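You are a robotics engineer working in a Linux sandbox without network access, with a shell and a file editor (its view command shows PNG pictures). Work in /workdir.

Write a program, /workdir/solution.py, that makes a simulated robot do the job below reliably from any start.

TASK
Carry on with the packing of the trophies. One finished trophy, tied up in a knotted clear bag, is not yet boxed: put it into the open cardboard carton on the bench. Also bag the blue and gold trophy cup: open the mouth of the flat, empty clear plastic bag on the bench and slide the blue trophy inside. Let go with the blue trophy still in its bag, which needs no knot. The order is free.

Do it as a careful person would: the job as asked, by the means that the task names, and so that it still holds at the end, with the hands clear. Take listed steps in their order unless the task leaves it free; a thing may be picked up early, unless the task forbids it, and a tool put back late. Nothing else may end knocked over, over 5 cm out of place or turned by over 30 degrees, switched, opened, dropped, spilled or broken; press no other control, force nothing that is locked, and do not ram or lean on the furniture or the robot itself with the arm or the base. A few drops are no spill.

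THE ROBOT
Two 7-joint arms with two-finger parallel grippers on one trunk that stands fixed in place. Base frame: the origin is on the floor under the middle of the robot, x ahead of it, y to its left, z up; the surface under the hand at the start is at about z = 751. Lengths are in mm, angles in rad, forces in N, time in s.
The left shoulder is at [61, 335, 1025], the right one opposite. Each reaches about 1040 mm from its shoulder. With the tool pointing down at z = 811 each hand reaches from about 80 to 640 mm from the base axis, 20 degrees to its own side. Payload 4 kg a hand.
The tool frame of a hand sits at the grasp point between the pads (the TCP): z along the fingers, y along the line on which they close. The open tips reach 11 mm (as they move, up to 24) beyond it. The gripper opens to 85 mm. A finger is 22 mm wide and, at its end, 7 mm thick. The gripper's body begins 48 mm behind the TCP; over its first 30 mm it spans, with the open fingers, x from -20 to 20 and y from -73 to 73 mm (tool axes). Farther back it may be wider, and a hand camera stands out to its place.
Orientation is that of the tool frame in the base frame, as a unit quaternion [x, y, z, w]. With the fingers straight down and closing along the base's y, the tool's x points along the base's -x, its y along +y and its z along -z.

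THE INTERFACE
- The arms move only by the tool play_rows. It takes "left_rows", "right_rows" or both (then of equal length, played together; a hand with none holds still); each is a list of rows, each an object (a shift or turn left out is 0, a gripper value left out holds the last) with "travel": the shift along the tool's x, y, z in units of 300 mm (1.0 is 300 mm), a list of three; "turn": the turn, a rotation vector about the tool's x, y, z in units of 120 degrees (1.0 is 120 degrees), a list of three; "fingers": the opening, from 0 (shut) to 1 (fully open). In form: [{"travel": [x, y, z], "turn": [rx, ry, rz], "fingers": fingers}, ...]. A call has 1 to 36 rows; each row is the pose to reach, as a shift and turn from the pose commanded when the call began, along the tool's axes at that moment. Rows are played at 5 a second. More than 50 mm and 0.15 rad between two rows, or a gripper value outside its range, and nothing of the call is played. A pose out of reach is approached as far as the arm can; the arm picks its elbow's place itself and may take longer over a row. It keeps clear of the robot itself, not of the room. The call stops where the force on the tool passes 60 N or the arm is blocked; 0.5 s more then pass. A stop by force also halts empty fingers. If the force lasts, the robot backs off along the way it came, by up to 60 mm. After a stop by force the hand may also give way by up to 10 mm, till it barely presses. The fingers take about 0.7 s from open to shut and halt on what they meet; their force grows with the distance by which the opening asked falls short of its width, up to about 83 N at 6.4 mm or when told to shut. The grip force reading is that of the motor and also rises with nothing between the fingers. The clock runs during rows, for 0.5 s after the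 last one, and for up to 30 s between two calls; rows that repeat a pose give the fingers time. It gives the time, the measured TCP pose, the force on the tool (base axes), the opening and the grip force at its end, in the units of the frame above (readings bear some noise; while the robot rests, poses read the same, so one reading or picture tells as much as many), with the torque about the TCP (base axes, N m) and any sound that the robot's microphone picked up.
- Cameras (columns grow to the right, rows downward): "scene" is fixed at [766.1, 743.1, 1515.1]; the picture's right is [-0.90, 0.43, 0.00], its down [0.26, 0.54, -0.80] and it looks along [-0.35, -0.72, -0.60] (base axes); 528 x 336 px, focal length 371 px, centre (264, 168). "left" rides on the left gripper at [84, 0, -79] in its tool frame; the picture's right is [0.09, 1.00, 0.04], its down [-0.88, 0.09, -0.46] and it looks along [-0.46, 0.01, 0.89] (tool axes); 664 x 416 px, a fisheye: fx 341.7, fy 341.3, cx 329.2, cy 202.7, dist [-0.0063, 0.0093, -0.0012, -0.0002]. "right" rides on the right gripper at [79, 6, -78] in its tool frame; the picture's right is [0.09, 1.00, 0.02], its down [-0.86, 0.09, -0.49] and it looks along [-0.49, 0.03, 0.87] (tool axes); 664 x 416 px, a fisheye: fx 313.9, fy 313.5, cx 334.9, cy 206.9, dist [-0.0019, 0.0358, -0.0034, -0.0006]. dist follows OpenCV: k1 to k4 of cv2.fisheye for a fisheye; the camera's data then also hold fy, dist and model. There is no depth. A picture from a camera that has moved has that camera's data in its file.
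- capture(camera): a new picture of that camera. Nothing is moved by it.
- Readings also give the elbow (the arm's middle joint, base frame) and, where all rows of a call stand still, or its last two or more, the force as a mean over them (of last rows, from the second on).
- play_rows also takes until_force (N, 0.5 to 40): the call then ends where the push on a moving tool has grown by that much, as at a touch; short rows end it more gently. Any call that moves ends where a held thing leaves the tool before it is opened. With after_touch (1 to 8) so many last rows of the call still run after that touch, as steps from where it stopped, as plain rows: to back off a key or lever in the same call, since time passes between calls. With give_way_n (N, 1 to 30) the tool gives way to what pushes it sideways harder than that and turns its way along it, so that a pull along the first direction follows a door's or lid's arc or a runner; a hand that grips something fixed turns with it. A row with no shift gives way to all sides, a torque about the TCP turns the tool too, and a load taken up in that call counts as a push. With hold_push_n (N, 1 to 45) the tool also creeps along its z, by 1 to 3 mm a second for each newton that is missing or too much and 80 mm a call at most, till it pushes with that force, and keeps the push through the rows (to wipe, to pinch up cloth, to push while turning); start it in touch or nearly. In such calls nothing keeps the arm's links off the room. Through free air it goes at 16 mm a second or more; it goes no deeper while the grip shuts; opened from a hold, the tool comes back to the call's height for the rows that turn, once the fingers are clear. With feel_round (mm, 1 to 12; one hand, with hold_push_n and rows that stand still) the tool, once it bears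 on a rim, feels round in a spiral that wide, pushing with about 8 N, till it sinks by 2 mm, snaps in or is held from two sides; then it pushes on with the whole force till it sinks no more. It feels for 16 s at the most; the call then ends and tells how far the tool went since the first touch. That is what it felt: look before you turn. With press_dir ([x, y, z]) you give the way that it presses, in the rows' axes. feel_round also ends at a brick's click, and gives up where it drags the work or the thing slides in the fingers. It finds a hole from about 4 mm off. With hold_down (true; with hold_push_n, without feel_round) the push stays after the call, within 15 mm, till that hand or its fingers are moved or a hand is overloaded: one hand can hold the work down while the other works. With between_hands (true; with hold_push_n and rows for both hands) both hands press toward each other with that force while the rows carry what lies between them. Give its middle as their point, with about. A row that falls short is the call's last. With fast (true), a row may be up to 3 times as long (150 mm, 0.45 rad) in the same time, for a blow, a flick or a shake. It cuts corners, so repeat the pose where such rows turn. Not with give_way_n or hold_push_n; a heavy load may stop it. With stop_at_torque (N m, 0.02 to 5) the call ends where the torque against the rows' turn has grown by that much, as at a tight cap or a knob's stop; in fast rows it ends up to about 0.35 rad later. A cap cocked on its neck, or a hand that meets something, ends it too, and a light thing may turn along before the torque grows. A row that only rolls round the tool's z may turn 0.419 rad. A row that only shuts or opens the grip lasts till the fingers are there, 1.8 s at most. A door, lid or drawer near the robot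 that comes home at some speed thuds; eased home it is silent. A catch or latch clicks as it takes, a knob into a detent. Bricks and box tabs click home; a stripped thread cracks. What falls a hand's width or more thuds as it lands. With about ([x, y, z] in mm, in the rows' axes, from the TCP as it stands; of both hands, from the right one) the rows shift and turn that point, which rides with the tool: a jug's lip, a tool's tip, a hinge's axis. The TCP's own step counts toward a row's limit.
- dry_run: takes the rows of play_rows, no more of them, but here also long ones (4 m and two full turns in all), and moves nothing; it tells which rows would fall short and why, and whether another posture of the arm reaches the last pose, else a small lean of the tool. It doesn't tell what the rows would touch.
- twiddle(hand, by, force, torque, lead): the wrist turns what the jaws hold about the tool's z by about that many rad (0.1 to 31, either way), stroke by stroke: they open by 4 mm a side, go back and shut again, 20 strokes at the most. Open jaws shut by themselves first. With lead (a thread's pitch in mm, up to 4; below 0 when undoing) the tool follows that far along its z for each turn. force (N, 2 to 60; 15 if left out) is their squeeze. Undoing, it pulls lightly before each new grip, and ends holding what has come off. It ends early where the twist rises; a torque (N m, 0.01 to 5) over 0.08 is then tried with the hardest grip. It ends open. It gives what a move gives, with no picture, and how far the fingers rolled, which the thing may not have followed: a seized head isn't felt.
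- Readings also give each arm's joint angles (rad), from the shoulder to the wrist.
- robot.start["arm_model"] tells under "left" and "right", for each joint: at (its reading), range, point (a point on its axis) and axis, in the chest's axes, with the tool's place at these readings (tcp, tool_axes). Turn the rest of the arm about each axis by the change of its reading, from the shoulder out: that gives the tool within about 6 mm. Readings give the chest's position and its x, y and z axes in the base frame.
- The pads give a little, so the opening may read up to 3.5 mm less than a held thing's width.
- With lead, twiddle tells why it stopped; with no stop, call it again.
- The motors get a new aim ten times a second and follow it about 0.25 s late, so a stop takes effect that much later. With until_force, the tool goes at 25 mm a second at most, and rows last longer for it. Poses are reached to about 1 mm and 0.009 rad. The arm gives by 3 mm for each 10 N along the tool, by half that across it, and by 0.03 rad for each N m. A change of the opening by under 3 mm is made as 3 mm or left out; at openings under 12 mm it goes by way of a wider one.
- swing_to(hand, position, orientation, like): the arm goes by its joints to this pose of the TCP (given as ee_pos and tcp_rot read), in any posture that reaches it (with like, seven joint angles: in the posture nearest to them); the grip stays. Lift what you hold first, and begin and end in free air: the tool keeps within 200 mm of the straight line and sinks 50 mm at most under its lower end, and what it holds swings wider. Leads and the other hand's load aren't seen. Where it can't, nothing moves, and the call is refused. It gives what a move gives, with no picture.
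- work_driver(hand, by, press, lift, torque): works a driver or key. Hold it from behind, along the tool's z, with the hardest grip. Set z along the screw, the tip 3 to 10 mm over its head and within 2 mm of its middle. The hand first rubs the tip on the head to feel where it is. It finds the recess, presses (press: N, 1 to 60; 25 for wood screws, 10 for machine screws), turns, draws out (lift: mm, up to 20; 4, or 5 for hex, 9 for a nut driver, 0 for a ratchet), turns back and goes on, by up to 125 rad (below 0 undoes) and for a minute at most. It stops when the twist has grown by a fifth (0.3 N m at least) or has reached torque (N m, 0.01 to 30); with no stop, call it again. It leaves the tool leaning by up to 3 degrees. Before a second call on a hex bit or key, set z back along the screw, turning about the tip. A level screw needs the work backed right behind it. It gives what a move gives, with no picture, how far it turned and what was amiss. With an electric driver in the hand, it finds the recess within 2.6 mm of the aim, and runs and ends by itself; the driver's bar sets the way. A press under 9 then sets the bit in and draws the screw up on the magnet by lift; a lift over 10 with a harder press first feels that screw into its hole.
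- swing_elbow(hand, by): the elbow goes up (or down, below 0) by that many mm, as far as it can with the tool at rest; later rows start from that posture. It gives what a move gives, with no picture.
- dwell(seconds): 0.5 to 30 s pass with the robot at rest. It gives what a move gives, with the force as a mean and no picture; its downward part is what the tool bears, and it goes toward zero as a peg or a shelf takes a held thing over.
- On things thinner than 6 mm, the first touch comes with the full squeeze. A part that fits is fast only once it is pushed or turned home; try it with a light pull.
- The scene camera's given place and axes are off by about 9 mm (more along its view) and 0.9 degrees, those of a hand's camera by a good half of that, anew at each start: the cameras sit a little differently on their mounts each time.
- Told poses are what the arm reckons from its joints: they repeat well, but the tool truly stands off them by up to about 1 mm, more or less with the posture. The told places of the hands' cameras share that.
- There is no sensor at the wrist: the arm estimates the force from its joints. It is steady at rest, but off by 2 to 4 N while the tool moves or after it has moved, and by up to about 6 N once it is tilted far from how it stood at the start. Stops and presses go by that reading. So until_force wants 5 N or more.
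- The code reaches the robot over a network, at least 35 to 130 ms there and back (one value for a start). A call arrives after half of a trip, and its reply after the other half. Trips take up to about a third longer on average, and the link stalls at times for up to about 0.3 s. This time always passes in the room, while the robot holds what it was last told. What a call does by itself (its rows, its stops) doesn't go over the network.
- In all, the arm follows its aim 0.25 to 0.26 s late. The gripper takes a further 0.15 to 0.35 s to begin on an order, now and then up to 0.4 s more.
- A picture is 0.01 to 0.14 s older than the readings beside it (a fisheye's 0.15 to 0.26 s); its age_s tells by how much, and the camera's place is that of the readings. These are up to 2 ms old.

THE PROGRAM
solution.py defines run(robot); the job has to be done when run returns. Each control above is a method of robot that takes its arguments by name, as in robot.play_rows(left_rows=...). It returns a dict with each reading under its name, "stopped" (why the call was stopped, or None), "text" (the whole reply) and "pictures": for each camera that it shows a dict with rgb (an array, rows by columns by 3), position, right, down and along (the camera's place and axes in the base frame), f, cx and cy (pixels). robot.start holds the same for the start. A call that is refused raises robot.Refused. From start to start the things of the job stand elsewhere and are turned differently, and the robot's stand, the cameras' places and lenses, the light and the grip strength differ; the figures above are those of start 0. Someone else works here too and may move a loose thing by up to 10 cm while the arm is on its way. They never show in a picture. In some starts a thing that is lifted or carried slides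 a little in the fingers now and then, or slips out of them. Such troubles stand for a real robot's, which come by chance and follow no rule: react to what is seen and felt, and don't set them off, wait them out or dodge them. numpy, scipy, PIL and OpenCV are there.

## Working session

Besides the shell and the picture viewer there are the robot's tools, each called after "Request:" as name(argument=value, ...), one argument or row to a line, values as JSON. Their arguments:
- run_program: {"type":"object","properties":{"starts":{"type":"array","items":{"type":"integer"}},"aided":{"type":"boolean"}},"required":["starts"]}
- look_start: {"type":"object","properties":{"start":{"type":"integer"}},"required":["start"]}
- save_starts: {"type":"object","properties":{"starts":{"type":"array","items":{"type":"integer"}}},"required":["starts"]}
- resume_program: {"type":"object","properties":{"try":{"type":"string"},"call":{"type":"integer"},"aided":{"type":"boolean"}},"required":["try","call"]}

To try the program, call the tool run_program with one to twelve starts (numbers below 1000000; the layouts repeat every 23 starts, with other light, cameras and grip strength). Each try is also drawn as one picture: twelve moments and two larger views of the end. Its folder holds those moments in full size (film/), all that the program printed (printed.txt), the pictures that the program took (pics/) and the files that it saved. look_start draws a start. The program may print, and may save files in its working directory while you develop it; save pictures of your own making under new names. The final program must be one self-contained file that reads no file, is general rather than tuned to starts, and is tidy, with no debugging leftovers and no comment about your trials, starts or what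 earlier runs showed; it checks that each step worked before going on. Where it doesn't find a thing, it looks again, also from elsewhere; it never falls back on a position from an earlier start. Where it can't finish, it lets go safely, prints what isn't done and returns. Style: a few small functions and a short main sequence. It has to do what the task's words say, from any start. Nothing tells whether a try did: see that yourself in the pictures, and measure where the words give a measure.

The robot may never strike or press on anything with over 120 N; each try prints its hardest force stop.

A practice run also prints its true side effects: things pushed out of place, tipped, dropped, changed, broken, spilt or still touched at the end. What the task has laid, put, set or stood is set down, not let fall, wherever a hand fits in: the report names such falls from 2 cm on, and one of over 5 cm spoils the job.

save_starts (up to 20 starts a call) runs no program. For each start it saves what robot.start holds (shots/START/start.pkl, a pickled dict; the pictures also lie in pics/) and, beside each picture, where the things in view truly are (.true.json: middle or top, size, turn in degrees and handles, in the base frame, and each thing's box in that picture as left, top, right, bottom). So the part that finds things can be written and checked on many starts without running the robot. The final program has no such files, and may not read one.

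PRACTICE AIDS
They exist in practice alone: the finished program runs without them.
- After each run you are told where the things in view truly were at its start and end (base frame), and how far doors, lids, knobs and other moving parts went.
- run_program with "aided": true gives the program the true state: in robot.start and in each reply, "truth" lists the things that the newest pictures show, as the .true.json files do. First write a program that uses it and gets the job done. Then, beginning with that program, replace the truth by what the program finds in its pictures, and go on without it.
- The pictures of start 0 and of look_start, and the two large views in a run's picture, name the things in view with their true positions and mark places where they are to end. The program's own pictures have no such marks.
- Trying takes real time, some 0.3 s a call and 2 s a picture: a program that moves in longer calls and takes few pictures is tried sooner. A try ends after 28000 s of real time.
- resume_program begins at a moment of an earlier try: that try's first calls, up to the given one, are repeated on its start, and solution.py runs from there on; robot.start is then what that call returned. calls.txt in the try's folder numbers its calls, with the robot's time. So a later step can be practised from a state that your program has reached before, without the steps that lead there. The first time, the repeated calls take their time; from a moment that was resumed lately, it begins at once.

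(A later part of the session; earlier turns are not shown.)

```bash
cd /workdir && cat src/d_plan.py src/e_look.py
```

```text
# ---------------------------------------------------------------- keeping clear

LEAST_ROOM, AMPLE_ROOM = 8., 30.


def hand_balls(opening):
    """Balls (x, y, z, radius) in the tool frame that cover the gripper, its cameras and the wrist."""
    gap = opening / 2
    finger = (gap + 3, 14 - .15 * opening, 11), (gap + 7, -12, 14), (.7 * gap + 17, -38, 18), (.3 * gap + 42, -65, 21)
    return np.array([(0, side * y, z, radius) for side in (-1, 1) for y, z, radius in finger] +
                    [(0, 0, -back, 40 + back / 50) for back in range(95, 280, 36)] +
                    [(78, 0, -92, 27), (58, -24, -165, 30), (58, 24, -165, 30)])


def posed(pose, balls):
    centres = apply(pose, balls[:, :3])
    return np.concatenate([centres, balls[:, 3:] + 0 * centres[..., :1]], -1)


def round_balls(axis, scale):
    """Balls that cover the trophy or the pack at an axis frame."""
    profile = (-88, 38), (-50, 47), (-10, 45), (30, 37), (70, 26), (104, 20)
    return posed(axis, scale * np.array([(4, 0, along, radius) for along, radius in profile]))


def arm_balls(arm, joints, opening):
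    """The tool's poses and the balls that cover the whole arm, for many postures."""
    tool, points, axes = arm.forward(joints)
    shoulder, elbow, wrist = np.swapaxes(points[:, 1::2], 0, 1)
    centres = [*np.linspace(shoulder, elbow, 5)[1:], *np.linspace(elbow, wrist, 9)[1:-1],
               wrist - 18 * axes[:, 5], wrist + 18 * axes[:, 5]]
    links = np.insert(np.stack(centres, 1), 3, [55, 55, 55, 68, 60, 54, 48, 44, 44, 44, 48, 42, 42], axis=2)
    return tool, np.concatenate([links, posed(tool, hand_balls(opening))], 1)


def obstacles(bench):
    """Boxes, as pose and half size: the robot's mast and columns, the shelf's zone and the carton's panels."""
    yield shift(-30, 0, 1000), (24, 24, 900)
    for side in (-1, 1):
        yield shift(60, 330 * side, 800), (48, 48, 160)
    yield bench.work @ shift(bench.scale * np.array([415, 0, 700])), bench.scale * np.array([300, 900, 190])
    for corners in carton_panels():
        first, second, _, last = apply(bench.carton, corners * bench.scale)
        pose, sides = shift((second + last) / 2), np.array([second - first, last - first])
        pose[:3, :3] = unit(np.vstack([sides, np.cross(*sides)])).T
        yield pose, (*np.linalg.norm(sides, axis=1) / 2, 2)


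class Space:
    """The room that one arm has, with the thing that it holds, among the other things."""

    def __init__(self, rig, bench, hand, opening=None, handling=None):
        self.rig, self.bench, self.hand, self.arm = rig, bench, hand, rig.arms[hand]
        self.opening = rig.opening(hand) if opening is None else opening
        self.boxes = [(inverse(pose), half) for pose, half in obstacles(bench)]
        other, = set(HANDS) - {hand}
        things = [axis for name, axis in bench.lying.items() if name not in (handling, 'bag')]
        if rig.held[other] is not None:
            things.append(rig.pose(other) @ rig.held[other])
        _, (balls,) = arm_balls(rig.arms[other], rig.joints(other)[None], rig.opening(other))
        self.things = round_balls(np.reshape(things, (-1, 4, 4)), bench.scale).reshape(-1, 4)
        self.balls = np.vstack([balls, self.things])

    def room(self, joints, held=None):
        """For many postures: the least gap to anything, and the height of the lowest part over the bench."""
        tool, balls = arm_balls(self.arm, joints, self.opening)
        gaps = [6 * ((balls[..., 2] - balls[..., 3]).min(1) - self.bench.height)]
        if held is not None:
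            balls = np.concatenate([balls, round_balls(tool @ held, self.bench.scale)], 1)
        centres, radii = balls[..., :3].reshape(-1, 3), balls[..., 3]
        nearest = (cdist(centres, self.balls[:, :3]) - self.balls[:, 3]).min(1, initial=np.inf)
        for into_box, half in self.boxes:
            outside = np.maximum(np.abs(apply(into_box, centres)) - half, 0)
            nearest = np.minimum(nearest, np.sqrt(np.einsum('ij,ij->i', outside, outside)))
        gaps.append((nearest.reshape(radii.shape) - radii).min(1))
        return np.minimum(*gaps), (balls[..., 2] - radii).min(1) - self.bench.height

    def trace(self, way, held=None, joints=None):
        """The gaps along many ways (a list of stacks of poses), below zero where out of reach, and the last postures."""
        joints, gaps = self.arm.upright(way[0])[0] if joints is None else joints, []
        for pose in [way[0]] + [pose for a, b in zip(way, way[1:]) for pose in between(a, b, steps(a, b, 40, .2))]:
            joints, short = self.arm.follow(joints, pose)
            gaps.append(np.minimum(self.room(joints, held)[0], AMPLE_ROOM) - 5 * np.maximum(short - .5, 0))
        return np.array(gaps), joints

    def route(self, goal):
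        """Postures that lead clear of everything from where the arm is to the upright posture for a pose."""
        now, ((end,), (short,)) = self.rig.joints(self.hand), self.arm.upright(goal[None])
        held = self.rig.held[self.hand]
        end_gaps, end_heights = self.room(np.array([now, end]), held)
        floor = min(*end_heights, 140 * self.bench.scale) - 2 * AMPLE_ROOM

        def postures(detours):
            return np.linspace(now, end, 4) + np.pad(detours.reshape(-1, 2, 7), ((0, 0), (1, 1), (0, 0)))

        def gaps(detours):
            stops = postures(detours)
            joints = np.linspace(stops[:, :-1], stops[:, 1:], 12, endpoint=False, axis=2).reshape(-1, 7)
            gap, height = self.room(joints, held)
            beyond = np.abs(np.clip(stops, *self.arm.limits) - stops)[:, 1:-1].sum((1, 2))
            return np.minimum(gap, height - floor).reshape(len(detours), -1) - 1000 * beyond[:, None]

        def score(detours, _):
            lack = np.maximum(1.5 * AMPLE_ROOM - gaps(detours), 0)
            return -np.sqrt((lack ** 2).sum(1)) - 10 * np.linalg.norm(detours, axis=1)

        if short < 3 and gaps(np.zeros((1, 14))).min() >= min(1.5 * AMPLE_ROOM, end_gaps.min() - 1):
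            return [end]
        best, _ = search(score, np.random.default_rng(0).normal(0, .3, (400, 14)), [.15] * 14, keep=8, rounds=6)
        if short >= 3 or gaps(best[None]).min() < min(LEAST_ROOM, end_gaps[0] - 1):
            raise Setback(f'the {self.hand} arm has no clear way')
        return postures(best)[0, 1:]


def choose(gaps, awkwardness, choices, spread):
    """The choice that keeps clear best without being awkward, or None if none keeps clear."""
    def score(rows, _):
        gap = gaps(rows)
        return gap.min(0) + gap.mean(0) + 3 * np.minimum(gap.min(0) - 2 * LEAST_ROOM, 0) - (awkwardness(rows) ** 2).sum(1)

    for _ in range(3):
        best, _ = search(score, choices, spread, keep=24, rounds=8)
        choices, room = np.tile(best, (24, 1)), gaps(best[None]).min()
        if not -AMPLE_ROOM < room < 2 * LEAST_ROOM:
            break
    note('choice', best.round(), gaps(best[None])[:, 0].round())
    return best if room > LEAST_ROOM else None


def travel(rig, bench, hand, goal):
    for joints in Space(rig, bench, hand).route(goal):
        rig.swing(hand, joints)


def park(rig, bench, hand):
    side = 1 if hand == 'left' else -1
    travel(rig, bench, hand, leaning([330, 520 * side, bench.height + 370], 180 + 70 * side, 0, 0))


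# ---------------------------------------------------------------- looking

# For the left and the right hand: x, y, the camera's side, and toward where and how far the tool leans.
STATIONS = (((360, 220, 180, 0, 0), (360, -220, 180, 0, 0)), ((430, 300, 270, 0, 15), (390, -250, 170, -10, 30)),
            ((480, 90, 310, 310, 65), (390, -420, 90, 0, 30)), ((480, 150, 0, 0, 28), (380, -540, 15, 15, 65)))
LEAST_FIT = {'pack': .55, 'trophy': .38, 'bag': .35, 'carton': .15}


def locate(name, views, bench, near=None):
    if name == 'bag':
        return find_bag(views, bench.height, bench.scale, near)
    return find_round(pack_fit if name == 'pack' else trophy_fit, views, bench, near)


def find(name, views, bench, near=None):
    """Note where the pack, the trophy or the bag lies, or forget it; tell whether the views show it."""
    frame, fit = locate(name, views, bench, near)
    note('find', name, round(fit, 2), place(frame).round() if near is None else difference(near, frame)[0].round())
    if near is not None: keep('near_' + name, views, bench, near, frame)  # DEBUG
    bench.lying.pop(name, None)
    if fit > LEAST_FIT[name] * (1 if near is None else .7):
        bench.lying[name] = frame if near is None or steps(near, frame, 8, .06) > 1 else near
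    return name in bench.lying


def look_again(rig, bench, hand, name):
    """Where a thing lies now, as one hand sees it."""
    if not find(name, rig.look(hand), bench, bench.lying[name]):
        raise Setback(f'the {name} is no longer where it was')
    return bench.lying[name]


def station_poses(rig, station, height):
    return {hand: [leaning([x, y, height], *angles)] for hand, (x, y, *angles) in zip(HANDS, station)
            if hand not in rig.trails}


def tour(rig, height, order=1):
    """The views by the left and by the right hand from all stations; a hand that holds something stays put."""
    views = []
    for station in STATIONS[::order]:
        rig.try_move(station_poses(rig, station, height), opening=0.)
        views.append(rig.look(*HANDS))
    return zip(*views[::order])


def spot(name, left, right, bench):
    """Look for a thing in the views of a tour, first in those that face its usual part of the bench."""
    groups = {'bag': (left[0], left[3], right[1]), 'pack': (left[0], left[1], left[3]),
              'trophy': (left[0], left[2], right[0])}
    return any(find(name, views, bench) for views in (groups.pop(name), *groups.values()))


def survey(rig):
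    """Measure the bench and find the things on it."""
    first = [View(picture, camera, rig) for camera, picture in rig.state['pictures'].items()]
    overhead = min(rig.pose(hand)[2, 3] for hand in HANDS) + 30
    rig.try_move(station_poses(rig, STATIONS[0], overhead), opening=0.)
    for hand in HANDS:
        rig.untwist(hand)
    for order, rise in (1, 0), (-1, 40), (1, 70):
        (left, right), scene = tour(rig, overhead + rise, order), rig.look('scene')
        calibrate(rig, [*first, *left, *right, *scene])
        height = bench_height([view for view in first if view.camera in HANDS] + [*left, *right])
        carton, scale, fit = find_carton([left[2], *right[1:], *scene], height, height / BENCH_HEIGHT)
        note('carton', round(fit, 2), place(carton).round(1), round(scale, 3))
        bench = SimpleNamespace(height=height, scale=scale, overhead=overhead, carton=carton, lying={},
                                empty_squeeze=rig.squeeze('left'))
        for name in ('bag', 'pack', 'trophy'):
            spot(name, left, right, bench)
        if fit > LEAST_FIT['carton'] and 'bag' in bench.lying:
            bench.work = bench.lying['bag']
            return bench
    raise Setback('the carton or the bag is not to be seen')


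def seek(rig, bench, *names):
    """Make sure that these things' places are known; tour the bench again for those that are not."""
    if all(name in bench.lying for name in names):
        return
    bench.overhead += 15
    for hand, (pose,) in station_poses(rig, STATIONS[0], bench.overhead).items():
        travel(rig, bench, hand, pose)
    left, right = tour(rig, bench.overhead)
    for name in names:
        if name not in bench.lying and not spot(name, left, right, bench):
            raise Setback(f'the {name} is not to be seen on the bench')


# ---------------------------------------------------------------- taking and setting down

def try_grip(rig, bench, hand, name, way_to, opening):
    """Go along the way to a thing, looking again at both stops on it, and grip it; tell whether that worked."""
    before = bench.lying[name]
    rig.grip(hand, opening)
    travel(rig, bench, hand, way_to(before)[0])
    thing = look_again(rig, bench, hand, name)
    if steps(before, thing, 30, .25) > 1:
        return False
    above, close, grip = way_to(thing)
    rig.move(hand, close, pace=25)
    latest, fit = locate(name, rig.look(hand), bench, thing)
    aside = np.linalg.norm(difference(grip, way_to(latest)[2])[0][:2])
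    note('close', name, round(fit, 2), round(aside))
    if fit < .8 * LEAST_FIT[name] or aside < 25:
        if rig.try_move({hand: [grip]}, pace=10, until_force=8) and rig.grip(hand, 0, 3) > opening / 2 - 10:
            note('held', rig.opening(hand), rig.state[hand + '_finger_force'])
            del bench.lying[name]
            rig.held[hand], rig.trails[hand] = inverse(rig.pose(hand)) @ thing, [rig.pose(hand)]
            return True
        note('grip failed', rig.state['stopped'], rig.opening(hand))
        rig.grip(hand, opening)
    rig.move(hand, close, above, pace=25)
    return False


def take(rig, bench, hand, name, plan, way, opening):
    """Plan a grip on a thing and take it, anew if it was moved or missed; return the plan's choice."""
    for _ in range(3):
        choice = plan(rig, bench)
        if choice is None:
            raise Setback(f'the {name} lies where the {hand} hand cannot take it')
        if try_grip(rig, bench, hand, name, lambda thing: way(thing, bench.scale, choice), opening):
            return choice
    raise Setback(f'the grip on the {name} failed')


def release(rig, hand, clear):
    rig.grip(hand, min(max(rig.opening(hand) + 12, 28), FULL_OPENING))
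    rig.held[hand] = None
    rig.trails.pop(hand, None)
    if not rig.try_move({hand: [clear]}, pace=15):
        rig.move(hand, clear, pace=15, until_force=10)


def let_go(rig, bench, hand):
    """Take whatever a hand still holds back the way it came, set it down and lift the hand off the bench."""
    trail = rig.trails.get(hand)
    if trail and (rig.opening(hand) > EMPTY or hand == 'left' and holds_film(rig, bench)):
        rig.try_move({hand: trail[:2:-1]}, pace=30)
        rig.try_move({hand: [shift(2 * Z) @ trail[0]]}, pace=10, until_force=6)
        release(rig, hand, rig.pose(hand) @ shift(-60 * Z))
    rig.held[hand] = None
    rig.trails.pop(hand, None)
    rig.try_move({hand: [shift(max(bench.height + 150 - rig.pose(hand)[2, 3], 0) * Z) @ rig.pose(hand)]})


def top_grip(scale, tilt):
    """The tool's pose in a round thing's axis frame for a grip from above, leaning over the foot by tilt."""
    return shift(9 * scale, 0, 42 * scale) @ turn(Y, -84 - tilt) @ turn(Z, 180)


def descent(thing, scale, choices):
    """The way down to a grip from above; it begins where the camera sees the whole thing."""
    tilt = choices.T[0]
    grip = thing @ top_grip(scale, tilt)
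    return [shift(130 * Z) @ thing @ top_grip(scale, np.maximum(tilt, 30)), shift(25 * Z) @ grip @ shift(-45 * Z), grip]


def carry_over(rig, bench, hand, choice, goal):
    """Lift a thing that is held from above and bring the hand to a pose."""
    rig.move(hand, descent(rig.pose(hand) @ rig.held[hand], bench.scale, choice)[0], pace=20)
    travel(rig, bench, hand, goal)
    if rig.opening(hand) < 10:
        raise Setback(f'the {hand} hand has lost what it held')


def set_down(rig, bench, hand, way):
    above, low, laid = way
    rig.move(hand, low, pace=25)
    rig.try_move({hand: [laid]}, pace=10, until_force=6)
    note('laid', round((place(rig.pose(hand) @ rig.held[hand])[2] - bench.height) / bench.scale), rig.force(hand), rig.opening(hand))
    release(rig, hand, low)
    rig.move(hand, above, pace=30)


def relay(rig, bench, name):
    """Move the pack or the trophy to the free place before the bag, where the right hand can take it well."""
    aside, yaw = (20, -90) if name == 'pack' else (-60, 85)

    def laying(choices):
        frame = bench.work @ shift(-283 * bench.scale, aside + choices.T[1], 0) @ turn(Z, yaw + choices.T[2])
        return descent(axis_frame(frame, bench.scale), bench.scale, choices)

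    def plan(*_):
        space = Space(rig, bench, hand, FULL_OPENING, name)
        return choose(lambda rows: np.vstack([space.trace(descent(bench.lying[name], bench.scale, rows))[0],
                                              space.trace(laying(rows))[0]]),
                      lambda rows: rows / [25, 15, 8], every([0, 15, 30], [0], [0]), [5, 10, 5])

    for hand in HANDS:
        let_go(rig, bench, hand)
        park(rig, bench, hand)
    for hand in HANDS[::1 if name == 'pack' else -1]:
        if plan() is not None:
            break
    choice = take(rig, bench, hand, name, plan, descent, FULL_OPENING)
    way, held = laying(choice), rig.held[hand]
    carry_over(rig, bench, hand, choice, way[0])
    set_down(rig, bench, hand, way)
    bench.lying[name] = way[2] @ held
    look_again(rig, bench, hand, name)
    park(rig, bench, hand)
```

```bash
cd /workdir && cat src/f_pack.py src/h_main.py dbg.py mk.py e0.py
```

```text
# ---------------------------------------------------------------- boxing the pack

def boxing_way(rig, bench, choices):
    """For rows of choices: the way from above the carton down into the gap along its middle."""
    tilt, yaw, roll, pitch, along, spare, up, back, aside, lean = choices.T
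    pack = bench.carton @ shift(along, 0, 35 * bench.scale + spare) @ pointing(0 * Z, yaw, pitch + 5) @ turn(Z, roll)
    laid = pack @ top_grip(bench.scale, tilt)
    out = unit((place(bench.carton) - rig.arms['right'].shoulder) * [1, 1, 0])
    offset = np.stack([335 * bench.scale + up, back, aside], -1) @ [Z, -out, np.cross(out, Z)]
    return [shift(offset) @ turn(np.cross(out, Z), lean, place(laid)) @ laid, shift(75 * Z) @ laid, laid]


def plan_boxing(rig, bench):
    picking, laying = (Space(rig, bench, 'right', opening, 'pack') for opening in (FULL_OPENING, 70))

    def gaps(choices):
        held = inverse(top_grip(bench.scale, choices[:, 0]))
        return np.vstack([picking.trace(descent(bench.lying['pack'], bench.scale, choices))[0],
                          laying.trace(boxing_way(rig, bench, choices), held)[0]])

    def awkwardness(choices):
        tilt, yaw = choices.T[:2]
        return np.column_stack([tilt / 25, np.maximum(np.abs(tilt - 19) - 19, 0), (yaw - 180 * np.round(yaw / 180)) / 4,
                                (yaw - 180) / 90, choices[:, 2:] / [15, 3, 10, 4, 25, 100, 60, 25]])

    choices = every([0, 12, 24, 36], [0, 180], range(-45, 46, 15), [0], [0], [0], [0], [0, 60, 120], [0], [0, 15, 30])
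    return choose(gaps, awkwardness, choices, [5, 3, 7, 2, 5, 3, 15, 20, 20, 6])


def follow_carton(rig, bench, choice):
    """Look at the carton from above it, and go along if it has been moved."""
    views = rig.look('right', 'scene')
    carton, _, fit = find_carton(views, bench.height, bench.scale, bench.carton)
    note('carton again', round(fit, 2), difference(bench.carton, carton)[0].round())
    keep('above', rig, bench, views)
    if fit > LEAST_FIT['carton'] and steps(bench.carton, carton, 18, .1) > 1:
        bench.carton = carton
        way = boxing_way(rig, bench, choice[None])
        if Space(rig, bench, 'right').trace(way, rig.held['right'])[0].min() < 0:
            raise Setback('the carton was moved')
        travel(rig, bench, 'right', way[0][0])


def box_pack(rig, bench):
    seek(rig, bench, 'pack')
    park(rig, bench, 'left')
    if plan_boxing(rig, bench) is None:
        relay(rig, bench, 'pack')
    choice = take(rig, bench, 'right', 'pack', plan_boxing, descent, FULL_OPENING)
    carry_over(rig, bench, 'right', choice, boxing_way(rig, bench, choice)[0])
    follow_carton(rig, bench, choice)
    set_down(rig, bench, 'right', boxing_way(rig, bench, choice))
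    keep('boxed', rig, bench, rig.look('right'))


# ---------------------------------------------------------------- the job

def attempt(rig, step, *arguments):
    """Run a step and tell whether it worked."""
    try:
        step(rig, *arguments)
    except (Setback, rig.robot.Refused) as trouble:
        print('Setback:', trouble)
        note('SETBACK', trouble, rig.state['time'])
        return False
    return True


def recover(rig, bench, for_good):
    """Free the hands and park them; the left one keeps an open mouth while there is another try to come."""
    hands = HANDS[::-1] if for_good or not holds_film(rig, bench) else ['right']
    for step, hand in itertools.product((let_go, park), hands):
        attempt(rig, step, bench, hand)


def run(robot):
    rig = Rig(robot)
    try:
        bench = survey(rig)
    except (Setback, robot.Refused) as trouble:
        print('Not done: the pack is not boxed and the trophy is not bagged;', trouble)
        return
    for step, missing in (box_pack, 'the pack is not boxed'), (bag_trophy, 'the trophy is not bagged'):
        for tries_left in 2, 1, 0:
            if attempt(rig, step, bench):
                break
            recover(rig, bench, for_good=not tries_left)
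        else:
            print('Not done:', missing)

import time, pickle, copy
np.set_printoptions(precision=2, suppress=True, linewidth=200)
T0 = time.time()
KEPT = []
def note(*a):
    with open('log.txt', 'a') as f: print(round(time.time() - T0), *a, file=f)
def plain(x):
    if isinstance(x, View): return ('View', {k: v for k, v in vars(x).items() if k in ('camera', 'mounts', 'told', 'focal', 'centre', 'angles', 'radii', 'rgb', 'usable')})
    if isinstance(x, Rig): return ('Rig', dict(state={k: v for k, v in x.state.items() if k != 'pictures'}, mounts=x.mounts, held=x.held, trails=x.trails, arms={h: vars(a) for h, a in x.arms.items()}))
    if isinstance(x, Mouth): return ('Mouth', dict(lip=x.lip, scale=x.scale))
    if isinstance(x, (list, tuple)): return [plain(y) for y in x]
    return x
def keep(name, *a):
    KEPT.append(name)
    pickle.dump(plain(a), open(f'{name}{KEPT.count(name)}.pkl', 'wb'))
    if isinstance(a[0], Rig): note('kept', name, KEPT.count(name), 'at call', a[0].robot.n)
class Spy:
    def __init__(s, robot): s.r, s.start, s.Refused, s.n = robot, robot.start, robot.Refused, 0
    def __getattr__(s, name):
        def call(**k):
            s.n += 1; out = getattr(s.r, name)(**k)
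            if out.get('stopped'): note('STOP call', s.n, name, out['stopped'][11:75], out['left_ft_force'], out['right_ft_force'])
            return out
        return call
_init = Rig.__init__
Rig.__init__ = lambda self, robot: _init(self, Spy(robot))
_play = Rig.play
def play(self, paths, *a, **k):
    miss = _play(self, paths, *a, **k)
    if 1 < miss < np.inf: note('SHORT call', self.robot.n, miss, {h: (len(p), self.joints(h).round(2).tolist(), self.force(h).round().tolist()) for h, p in paths.items()}, ' '.join(l for l in self.state['text'].split('\n') if not l.startswith(('time:','left_','right_','chest')))[:300])
    return miss
Rig.play = play
# mk.py main.py [run state]  -> solution.py
import sys,glob,base64,re
s=''.join(open(f).read() for f in sorted(glob.glob('src/*.py')))+open('dbg.py').read()
if len(sys.argv)>2:
    d=open('dev.py').read(); s+=d[d.index('def revive'):d.index('def load')]
    s+=f"SAVED={base64.b64encode(open(f'runs/{sys.argv[2]}/{sys.argv[3]}.pkl','rb').read())!r}\n"
    s+="def resumed(robot):\n    import base64\n    rig,*rest=revive(pickle.loads(base64.b64decode(SAVED))); rig.robot=Spy(robot); [vars(m).setdefault('arm',rig.arms['left']) for m in rest if isinstance(m,Mouth)]; vars(rest[0]).setdefault('empty_squeeze',75); rig.state=robot.dwell(seconds=.5); return (rig,*rest)\n"
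open('solution.py','w').write(s+open(sys.argv[1]).read())
```

```bash
cd /workdir && cat src/g_bag.py
```

```text
# ---------------------------------------------------------------- bagging the trophy

TROPHY_LENGTH = 227.
RIM_OPENING = 24.


def rim_grip(scale, choices):
    """The tool's pose in the trophy's axis frame for a grip on the upper wall of its cup, with the camera to one side."""
    side, roll = choices.T[:2]
    return turn(Z, roll) @ shift(28 * scale, 0, -113 * scale) @ turn(Y, -5) @ turn(Z, 90 * side) @ shift(8 * Z)


def rim_way(trophy, scale, choices):
    grip, back = rim_grip(scale, choices), shift(-choices.T[3] / 2, 0, 0)
    return [back @ trophy @ shift(45, 0, -50) @ turn(Y, -10) @ grip, trophy @ grip @ shift(-54 * Z), trophy @ grip]


PINCHING = leaning(24 * Z, 90, 0, 0)  # the left tool over a spot of the bag, closing along the bag's length


class Mouth:
    """Poses at the bag's mouth; depth is how far the trophy's foot has passed the left fingertips."""
    STAGES = np.array([  # depth, the trophy's pitch and its axis' drop under the fingertips, their advance and height
        (-75, 41, 15, 45, 85), (-25, 41, 13, 45, 85), (-5, 38, 25, 45, 85), (40, 21, 32, 45, 90),
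        (110, 9, 50, 45, 104), (160, 6, 54, 52, 106), (200, 6, 57, 58, 107), (235, 6, 64, 62, 112)])
    DEPTHS = np.linspace(*STAGES[[0, -1], 0], 32)

    def __init__(self, rig, bench):
        self.scale, self.arm = bench.scale, rig.arms['left']
        self.lip = bench.lying['bag'] @ shift(-BAG_LENGTH * bench.scale / 2, 0, 0)

    def stage(self, depth):
        return [np.interp(depth, self.STAGES[:, 0], column) for column in self.STAGES.T[1:]]

    def over(self, advance, height):
        """The left tool over the lip; it leans out where that is too far off for an upright hand."""
        poses = self.lip @ shift(advance, 0, height * self.scale) @ turn(Y, -np.arange(0, 25, .5)) @ PINCHING
        return poses[np.argmax(self.arm.upright(shift(8 * X) @ poses)[1] < 1)]

    def holding(self, depth):
        return self.over(*self.stage(depth)[2:])

    def feeding(self, depth, choices):
        """The trophy's axis frame: its foot presses the lower lip down and dives in under the upper one."""
        pitch, drop, advance, height = self.stage(depth)
        middle = self.scale * np.array([-drop, 0, depth - TROPHY_LENGTH / 2])
        skew = choices.T[2] * np.interp(depth, [110, 235], [1, .4])
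        return self.lip @ pointing([advance, -5, height * self.scale], skew, pitch) @ shift(middle)


def carrying_way(rig, grip, mouth, choices):
    """The tool's way up from the grip and along the front of the bench, its wrist circling the shoulder."""
    side, _, _, back, first_swing, first_yaw, second_yaw, out, first_up, up, aside = choices.T
    foot = shift(*rig.arms['right'].shoulder[:2], mouth.lip[2, 3])
    stops = ((first_swing - 8, first_yaw + 90, 11, first_up + 195), (38, second_yaw + 85, 11, up + 195),
             (80, 52, 24, up + 310))
    turning = mouth.lip @ shift(-90, 110 + aside, 70) @ pointing(0 * Z, 18, 46) @ shift(-TROPHY_LENGTH * mouth.scale / 2 * Z)
    return [shift(-back, 30, np.maximum(70, 1.3 * first_up)) @ grip] + [
        foot @ turn(Z, swing) @ shift(330 + out, 0, height) @ pointing(0 * Z, yaw - swing, pitch) @ shift(310 * Z) @ turn(Z, 90 * side)
        for swing, yaw, pitch, height in stops] + [turning @ rim_grip(mouth.scale, choices)]


def plan_bagging(rig, bench):
    mouth, inside, outside = Mouth(rig, bench), *(Space(rig, bench, 'right', RIM_OPENING, 'trophy') for _ in range(2))
    holding = mouth.holding(mouth.DEPTHS[0])
    _, (left,) = arm_balls(rig.arms['left'], rig.arms['left'].upright(holding[None])[0], 0)
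    inside.balls = np.vstack([inside.things, left[:-len(hand_balls(0))] + [0, 0, 0, LEAST_ROOM]])
    outside.balls = np.vstack([inside.things, left, posed(holding, every([-50, 0, 50], [0], [55], [45]))])

    def gaps(choices):
        grip, way = rim_grip(bench.scale, choices), rim_way(bench.lying['trophy'], bench.scale, choices)
        feeding = [mouth.feeding(depth, choices) @ grip for depth in mouth.STAGES[:, 0]]
        carrying = carrying_way(rig, way[-1], mouth, choices)
        picked, joints = outside.trace(way)
        carried, joints = outside.trace(carrying, inverse(grip), joints)
        return np.vstack([picked, carried, inside.trace(carrying[-1:] + feeding, None, joints)[0]])

    choices = every([1, -1], [-25, 0], [0], [0, 40], [-15, 0], [0, 20], [0, 15], [0], [0, 130], [0], [0, -70])
    return choose(gaps, lambda rows: (rows - np.eye(11)[0]) / [.7, 15, 2.5, 40, 15, 15, 15, 30, 60, 40, 50], choices,
                  [0, 6, 2, 15, 6, 6, 6, 12, 20, 20, 20])


def look_at_mouth(rig, bench):
    """The frame at the edge of the bag's mouth, as the left hand sees it between its open fingers."""
    rig.grip('left', FULL_OPENING)
    for _ in range(2):
        before = bench.lying['bag']
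        travel(rig, bench, 'left', Mouth(rig, bench).lip @ leaning([20, 15, 165], 90, 0, 0))
        view, = rig.look('left')
        if not find('bag', [view], bench, before):
            raise Setback('the bag is no longer where it was')
        if steps(before, bench.lying['bag'], 25, .15) == 1:
            break
    return front_edge(view, bench.lying['bag'], bench.scale)


def holds_film(rig, bench):
    """Whether the left fingers hold the bag; a hard squeezed film shows only in their force."""
    pinching = 'left' in rig.trails and rig.held['left'] is None
    return pinching and (rig.opening('left') > EMPTY or rig.squeeze('left') > bench.empty_squeeze + 8)


def pinch(rig, bench, spot, spread):
    """Draw the left fingertips together on the film, pressing so firmly that the lower sheet stays on the bench."""
    tool = spot @ PINCHING
    rig.move('left', shift(26 * Z) @ tool, pace=30, opening=spread)
    rig.move('left', shift(3 * Z) @ tool)
    rig.grip('left', spread, 4, hold_push_n=10)
    rig.grip('left', 0, 3, hold_push_n=10)
    o = rig.opening('left'), rig.squeeze('left')  # DEBUG
    if rig.squeeze('left') < min(15, .8 * bench.empty_squeeze):  # the fingers halted early: let them bite anew
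        rig.move('left', shift(4 * Z) @ rig.pose('left'))
        rig.grip('left', rig.opening('left') + 3, 1)
        rig.grip('left', 0, 1)
    rig.trails['left'] = [shift(8 * Z) @ tool]
    rig.try_move({'left': [shift(30 * Z) @ tool]}, pace=12)
    note('pinch', round(spread), place(inverse(Mouth(rig, bench).lip) @ spot)[:2].round(), o, rig.opening('left'), rig.squeeze('left'))


def open_mouth(rig, bench):
    """Pinch up a fold across the upper sheet, which leaves the mouth its full width, and lift it."""
    for spread in 35, 38, 41:
        pinch(rig, bench, look_at_mouth(rig, bench) @ shift(25 * bench.scale * X), spread * bench.scale)
        lifted = rig.try_move({'left': [Mouth(rig, bench).holding(Mouth.DEPTHS[0])]}, pace=12)
        keep('mouth', rig.look('left'))
        if lifted and holds_film(rig, bench):
            return
        note('mouth not open', lifted, rig.opening('left'))
        let_go(rig, bench, 'left')
    raise Setback('the mouth of the bag did not open')


def measure_held(rig, bench):
    """Note how the trophy sits in the right hand, as the cameras show it."""
    views, tool, held = rig.look(*HANDS), rig.pose('right'), rig.held['right']
    play = np.array([3, 1, 8, 1.2, 5])

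    def slid(guesses):
        return shift(guesses[..., :3]) @ turn(X, guesses[..., 3]) @ turn(Y, guesses[..., 4]) @ held

    def score(guesses, coarse):
        return trophy_fit(views, tool @ slid(guesses), bench.scale, coarse / 2) - ((guesses / play) ** 2).sum(1) / 200

    best, fit = search(score, every([0], [0], range(-6, 19, 6), [0], range(-12, 13, 3)), play / 2, keep=12)
    note('in hand', best.round(1), round(fit, 2), 'foot', apply(slid(best) - held, [113 * bench.scale * Z]).round())
    keep('held', views, tool, held, slid(best))
    rig.held['right'] = slid(best)


def feed(rig, mouth, choice, depths):
    """Move the trophy through these depths while the left hand draws the lip over it; tell whether it got there."""
    grip = inverse(rig.held['right'])
    return rig.try_move({'left': [mouth.holding(depth) for depth in depths],
                         'right': [mouth.feeding(depth, choice) @ grip for depth in depths]}, pace=20, until_force=17)


def ribs_are_veiled(rig, bench):
    """Whether film covers the lower ribs of the held trophy, as it does only inside the bag."""
    (view,), axis = rig.look('right'), rig.pose('right') @ rig.held['right']
    angle, radius, along = every(range(0, 360, 6), range(30, 48, 3), range(-72, -20, 5)).T
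    points = place(axis @ turn(Z, angle) @ shift(radius * bench.scale, 0, along * bench.scale))
    bare = np.nanmean(view.at(view.gold, points[points[:, 2] < axis[2, 3]]))
    note('bare', round(bare, 3))
    return bare < .06


def slide_in(rig, bench, mouth, choice):
    """Slide the trophy into the bag, or else draw it back to before the mouth; tell whether it is inside."""
    measure_held(rig, bench)
    keep('ready', rig, bench, choice, mouth)
    for depths in np.array_split(mouth.DEPTHS, 6):
        going = feed(rig, mouth, choice, depths) and holds_film(rig, bench)
        note('feed', depths[-1].round(), going, *[(rig.opening(h), rig.force(h).round().tolist()) for h in HANDS])
        keep('feed', rig.look(*HANDS), rig.pose('left'), rig.pose('right'))
        if not going:
            break
    trophy = place(rig.pose('right') @ rig.held['right'])
    reached = min(mouth.DEPTHS, key=lambda depth: np.linalg.norm(place(mouth.feeding(depth, choice)) - trophy))
    keep('fed', rig, bench, choice, mouth)
    if reached >= mouth.DEPTHS[-2] and ribs_are_veiled(rig, bench):
        return True
    back_out(rig, mouth, choice, reached)
    return False


def back_out(rig, mouth, choice, reached):
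    if not feed(rig, mouth, choice, mouth.DEPTHS[mouth.DEPTHS <= reached][::-1]):
        raise Setback('the trophy is caught in the bag')


def leave_in_bag(rig, bench, mouth, choice):
    """Lay the trophy down, take both hands away and see that no part of its cup shows outside the film."""
    rig.try_move({'right': [shift(-11 * bench.scale * Z) @ rig.pose('right')]}, pace=3, until_force=5)
    trophy, clear = rig.pose('right') @ rig.held['right'], mouth.feeding(0, choice) @ inverse(rig.held['right'])
    release(rig, 'right', shift(-100 * trophy[:3, 2]) @ rig.pose('right'))
    rig.move('right', clear, pace=30)
    rig.try_move({'left': [mouth.over(50, 85)]}, pace=12, until_force=6)
    release(rig, 'left', mouth.over(50, 190))
    view, = rig.look('left')
    bare = np.nanmean(view.at(view.blue, plane(trophy @ shift(-110 * bench.scale * Z) @ turn(Y, 90), 70, 45, 3)))
    note('end bare', round(bare, 3))
    keep('end', [view], trophy)
    if bare > .08:
        print('Not done: the trophy sticks out of its bag')


def bag_trophy(rig, bench):
    seek(rig, bench, 'trophy', 'bag')
    park(rig, bench, 'right')
    if plan_bagging(rig, bench) is None:
        relay(rig, bench, 'trophy')
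    if not holds_film(rig, bench):
        keep('state', rig, bench)
        open_mouth(rig, bench)
    choice, mouth = take(rig, bench, 'right', 'trophy', plan_bagging, rim_way, RIM_OPENING), Mouth(rig, bench)
    rig.move('right', *carrying_way(rig, rig.pose('right'), mouth, choice), pace=30)
    rig.move('right', mouth.feeding(mouth.DEPTHS[0], choice) @ inverse(rig.held['right']), pace=20)
    trails = rig.trails
    for _ in range(2):
        rig.trails = {hand: list(trail) for hand, trail in trails.items()}
        if holds_film(rig, bench) and slide_in(rig, bench, mouth, choice):
            return leave_in_bag(rig, bench, mouth, choice)
    rig.trails = trails
    for hand in HANDS[::-1]:
        let_go(rig, bench, hand)
    raise Setback('the trophy did not slide into the bag')
```

```bash
cd /workdir && cp -r src src_083 && cat t18.py t18.sh lg.sh sub.py dev.py e25.py e0.py; nproc; ls runs | tail -20
```

```text
from t15 import *
import dev
OB=['mast','colR','colL','shelf']+['carton']*8
def why(sp,j,held):
    tool,b=arm_balls(sp.arm,j,sp.opening); b=b[0]; out=[(6*((b[:,2]-b[:,3]).min()-sp.bench.height),'bench',(b[:,2]-b[:,3]).argmin())]
    if held is not None: b=np.vstack([b,round_balls(tool@held,sp.bench.scale)[0]])
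    S=np.vstack([sp.balls,[0,0,0,0]]); d=cdist(b[:,:3],S[:,:3])-S[:,3]-b[:,3:]; i,k=np.unravel_index(d.argmin(),d.shape); out.append((d.min(),f'ball{k}',i))
    for n,(T,h) in zip(OB,sp.boxes):
        d=np.linalg.norm(np.maximum(np.abs(apply(T,b[:,:3]))-h,0),axis=1)-b[:,3]; out.append((d.min(),n,d.argmin()))
    o=min(out); lim=np.flatnonzero((np.abs(j[0]-sp.arm.limits)<.01).any(0))
    return f'{o[0]:.0f}:{o[1]}/{o[2]}'+(f' lim{lim+1}' if len(lim) else '')
LOG=[]; _room=Space.room
def room(sp,j,held=None):
    if len(j)==1: LOG.append((sp,j,held))
    return _room(sp,j,held)
Space.room=room
def nt(t,c,g): print(c.astype(int),int(g.min()),g.argmin(),len(g),why(*LOG[g.argmin()-len(g)]) if g.min()<25 else '',end=' ')
dev.note=nt
for s in ([int(a) for a in sys.argv[1:]] or ALL) if __name__=="__main__" else []:
    rig,B=setup(s); B.lying=dict(bag=B.bag,trophy=B.trophy); B.bag_home=B.bag; t0=time.time(); m=Mouth(rig,B)
    if os.environ.get('REL'): B.lying['trophy']=axis_frame(B.bag@shift(-283*B.scale,eval(os.environ['REL'])[0],0)@turn(Z,eval(os.environ['REL'])[1]),B.scale)
    L=rig.arms['left']; q,sh=L.upright(np.array([m.lip@shift(25*X)@PINCHING,m.lip@leaning([40,0,165],90,0,10),m.over(50,190),m.over(50,85)]+[m.holding(d) for d in m.DEPTHS]))
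    print(s,round(B.scale,2),place(m.lip)[:2].round().astype(int),int(heading(m.lip[:,0])),int(sh.max()),end=' ')
    c=plan_bagging(rig,B)
    if c is not None:
        g=rim_grip(B.scale,c); G=[]
        for d in m.DEPTHS:
            a=posed(m.holding(d),hand_balls(0)); T=m.feeding(d,c); b=posed(T@g,hand_balls(6)); D=cdist(a[:,:3],b[:,:3])-a[:,3:]-b[:,3]
            b=round_balls(T,B.scale); a=a[[3,7,8,14,15,16]]
            G.append((round(D.min()),int(d),*map(int,np.unravel_index(D.argmin(),D.shape)),round((cdist(a[:,:3],b[:,:3])-a[:,3:]-b[:,3]).min())))
        print('hands',min(G)[:4],min(g[4] for g in G),end='')
    print()
    if os.environ.get('J'):
        for sp,j,h in LOG[-45:][::2]: print(j[0].round(1))
(for g in "23 24 25 26 27 28 29 30 31 32 33" "34 35 36 37 38 39 40 41 42 43 44 45"; do OMP_NUM_THREADS=1 python t18.py $g > /tmp/t18_${g:0:2}.txt 2>&1 & done; wait; cat /tmp/t18_{23,34}.txt | sed 's/  */ /g')
for d in runs/$1*; do echo "== $d"; grep -v -E "kept|^[0-9]+ choice" $d/log.txt | grep -E "${2:-.}" | cut -d' ' -f2- | sed 's/  */ /g; s/\. / /g; s/\.\]/]/g; s/\.0\b//g; s/\[ /[/g' | cut -c1-${3:-130} | tr '\n' ';'; echo; done
def sub(f,a,b,n=1):
    s=open(f).read(); assert s.count(a)==n,(f,a,s.count(a)); open(f,'w').write(s.replace(a,b))
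import glob,pickle,time,sys,os
for f in sorted(glob.glob('/workdir/src/*.py')): exec(compile(open(f).read(),f,'exec'))
from tools import sheet, truth as truth_of
np.set_printoptions(precision=2,suppress=True,linewidth=200)
class Rb: pass
def dataset(s):
    start,raw,state=pickle.load(open(sorted(glob.glob(f'/workdir/runs/02[12]_start{s}/data.pkl'))[-1],'rb'))
    r=Rb(); r.start=start; rig=Rig(r); views=[]
    for p in raw:
        if p['tool'] is not None:
            h=p['camera']; rig.state={h+'_ee_pos':p['tool'][:3,3],h+'_tcp_rot':Rotation.from_matrix(p['tool'][:3,:3]).as_quat(),h+'_opening':p['opening']}
        views.append(View(p,p['camera'],rig))
    rig.state=state
    T=truth_of(s) if s<43 else start['truth']; g=lambda n:[t for t in T if t['name']==n]
    car=g('packing carton')[0]
    tr=dict(zt=car['foot_top_z'][0],k=car['size'][0]/293,carton=(*car['centre'][:2],car['yaw']),pack=np.array(g('knotted trophy pack')[0]['centre']),trophy=np.array(min(g('trophy cup'),key=lambda t:np.hypot(t['centre'][0]-400,t['centre'][1]+200))['centre']),bag=np.array(g('clear plastic bag')[0]['corners']))
    if os.path.exists(f'/workdir/v/cal{s}.pkl'): m,tr['zv']=pickle.load(open(f'/workdir/v/cal{s}.pkl','rb')); rig.mounts.update(m)
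    return rig,views,tr
ALL=range(23,46)
def note(*a): pass
def revive(x):
    if isinstance(x,tuple) and x and x[0]=='View':
        d=x[1]; r=Rb(); r.mounts=d['mounts']
        v=View(dict(position=d['told'][:3,3],right=d['told'][:3,0],down=d['told'][:3,1],along=d['told'][:3,2],f=1,cx=0,cy=0,rgb=d['rgb']),'scene',r); vars(v).update(d); return v
    if isinstance(x,tuple) and x and x[0]=='Rig':
        g=Rig.__new__(Rig); vars(g).update(x[1]); g.arms={}
        for h,a in x[1]['arms'].items(): g.arms[h]=Arm.__new__(Arm); vars(g.arms[h]).update(a)
        return g
    if isinstance(x,tuple) and x and x[0]=='Mouth':
        m=Mouth.__new__(Mouth); vars(m).update(x[1]); return m
    if isinstance(x,list): return [revive(y) for y in x]
    return x
def load(run,name): return revive(pickle.load(open(f'/workdir/runs/{run}/{name}.pkl','rb')))
def keep(*a): pass
def dots(im,v,pts,col,r=1):
    for p in v.pixels(np.reshape(pts,(-1,3))):
        if np.abs(p).max()<3000: cv2.circle(im,(int(round(p[0])),int(round(p[1]))),r,col,-1)
def ring(ax,z,r,n=32): a=np.linspace(0,2*np.pi,n,endpoint=False); return apply(ax,np.c_[r*np.cos(a),r*np.sin(a),z+0*a])
import json
from PIL import Image
def pic(f):
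    d=json.load(open(f[:-4]+'.json')); d['rgb']=np.array(Image.open(f).convert('RGB')); r=Rb(); r.mounts={'scene':np.zeros(6)}; return View(d,'scene',r)

def run(robot):
    rig = Rig(robot); bench = survey(rig)
    attempt(rig, bag_trophy, bench)
2
073_start41
074_start29
075_start27
076_start37
077_start27
078_start27
079_start27
080_start101
080_start102
080_start104
080_start106
080_start110
080_start111
080_start114
080_start92
080_start96
080_start99
081_start104
082_start104
083_start104
```

```bash
cd /workdir && cat fake.py pv.py fv.py; ls shots | tr '\n' ' '
```

```text
# fake.py START...: kinematic dry run of solution.py
import sys,pickle,runpy,os,glob,numpy as np,traceback
from tools import truth
os.makedirs('/tmp/fk',exist_ok=True); os.chdir('/tmp/fk')
S=runpy.run_path('/workdir/solution.py'); globals().update({k:v for k,v in S.items() if k[0]!='_'})
class Fake:
    class Refused(Exception): pass
    def __init__(s,n):
        s.start=pickle.load(open(f'/workdir/shots/{n}/start.pkl','rb')); s.start['truth']=truth(n); s.st=dict(s.start); s.st['stopped']=None
        s.A={h:Arm(s.start,h) for h in HANDS}
    def put(s,h,q,T):
        q,e=s.A[h].follow(np.array([q]),T[None],6); P=s.A[h].forward(q)[0][0]
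        if e[0]>3: print('short',h,e.round(),q.round(1))
        s.st={**s.st,h+'_joint angles':q[0],h+'_ee_pos':place(P),h+'_tcp_rot':Rotation.from_matrix(P[:3,:3]).as_quat()}
    def pose(s,h): return s.A[h].forward(np.array([s.st[h+'_joint angles']]))[0][0]
    def play_rows(s,**k):
        for h in HANDS:
            T=s.pose(h)
            for r in k.get(h+'_rows',[]):
                v=np.array(r.get('turn',[0,0,0.])); s.put(h,s.st[h+'_joint angles'],T@shift(300*np.array(r.get('travel',[0,0,0.])))@turn(v,120.))
                if 'fingers' in r: s.st[h+'_opening']=max(85*r['fingers'],1.5)
        return s.st
    def swing_to(s,hand,position,orientation,like):
        T=shift(position); T[:3,:3]=Rotation.from_quat(orientation).as_matrix(); s.put(hand,like,T); return s.st
    def dwell(s,**k): return s.st
    def capture(s,camera): return s.start
for n in sys.argv[1:]:
    try: f=Fake(int(n)); run(f); print(n,'ok',*[np.round(f.st[h+'_joint angles'],1) for h in HANDS])
    except Exception: print(n,''.join(traceback.format_exc().splitlines(True)[4:6]+traceback.format_exc().splitlines(True)[-1:]))
from dev import *
# pv.py scale cols crop(0/1) run:name:cam ...
if os.path.exists("v/s.png"): os.remove("v/s.png")
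ims=[]
for a in sys.argv[4:]:
    r,names,cam=a.split(':')
    for d in sorted(glob.glob('runs/'+r+'*')):
      for n in names.split(','):
        for f in sorted(glob.glob(f'{d}/{n}.pkl'),key=lambda f:(len(f),f)):
            x=load(d[5:],os.path.basename(f)[:-4]); vs=[y for y in x if isinstance(y,list) and isinstance(y[0],View)][0]
            for v in vs:
                if v.camera[0] in cam:
                    im=(v.rgb[30:350,150:510] if int(sys.argv[3]) else v.rgb).copy(); cv2.putText(im,d.split('start')[1]+' '+os.path.basename(f)[:-4],(5,24),0,.8,(255,0,0),2); ims.append(im)
sheet(ims,int(sys.argv[2]),'v/s.png',float(sys.argv[1]))
from dev import *
# fv.py run cams(l/r/lr) scale [slice]
if os.path.exists("v/s.png"): os.remove("v/s.png")
ims=[];sc=float(sys.argv[3]); rows=[]
for d in sorted(glob.glob('runs/'+sys.argv[1]+'*')):
    fs=sorted(glob.glob(d+'/mouth*.pkl'),key=lambda f:(len(f),f))[-1:]+sorted(glob.glob(d+'/feed*.pkl'),key=lambda f:(len(f),f))
    if len(sys.argv)>4: fs=eval('fs['+sys.argv[4]+']')
    for cam in sys.argv[2]:
        row=[]
        for f in fs:
            vs=[v for v in load(d[5:],os.path.basename(f)[:-4])[0] if v.camera[0]==cam]
            im=vs[0].rgb[30:350,150:510].copy() if vs else np.zeros((320,360,3),np.uint8)
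            cv2.putText(im,d.split('start')[1]+' '+os.path.basename(f)[:-4],(5,24),0,.8,(255,0,0),2); row.append(im)
        rows.append(row)
n=max(map(len,rows))
sheet([r[i] if i<len(r) else np.zeros((320,360,3),np.uint8) for r in rows for i in range(n)],(n*(int(1500/(360*sc))//n) or int(1500/(360*sc))),'v/s.png',sc)
0 1 10 11 12 13 14 15 16 17 18 19 2 20 21 22 23 24 25 26 27 28 29 3 30 31 32 33 34 35 36 37 38 39 4 40 41 42 5 6 7 8 9 
```

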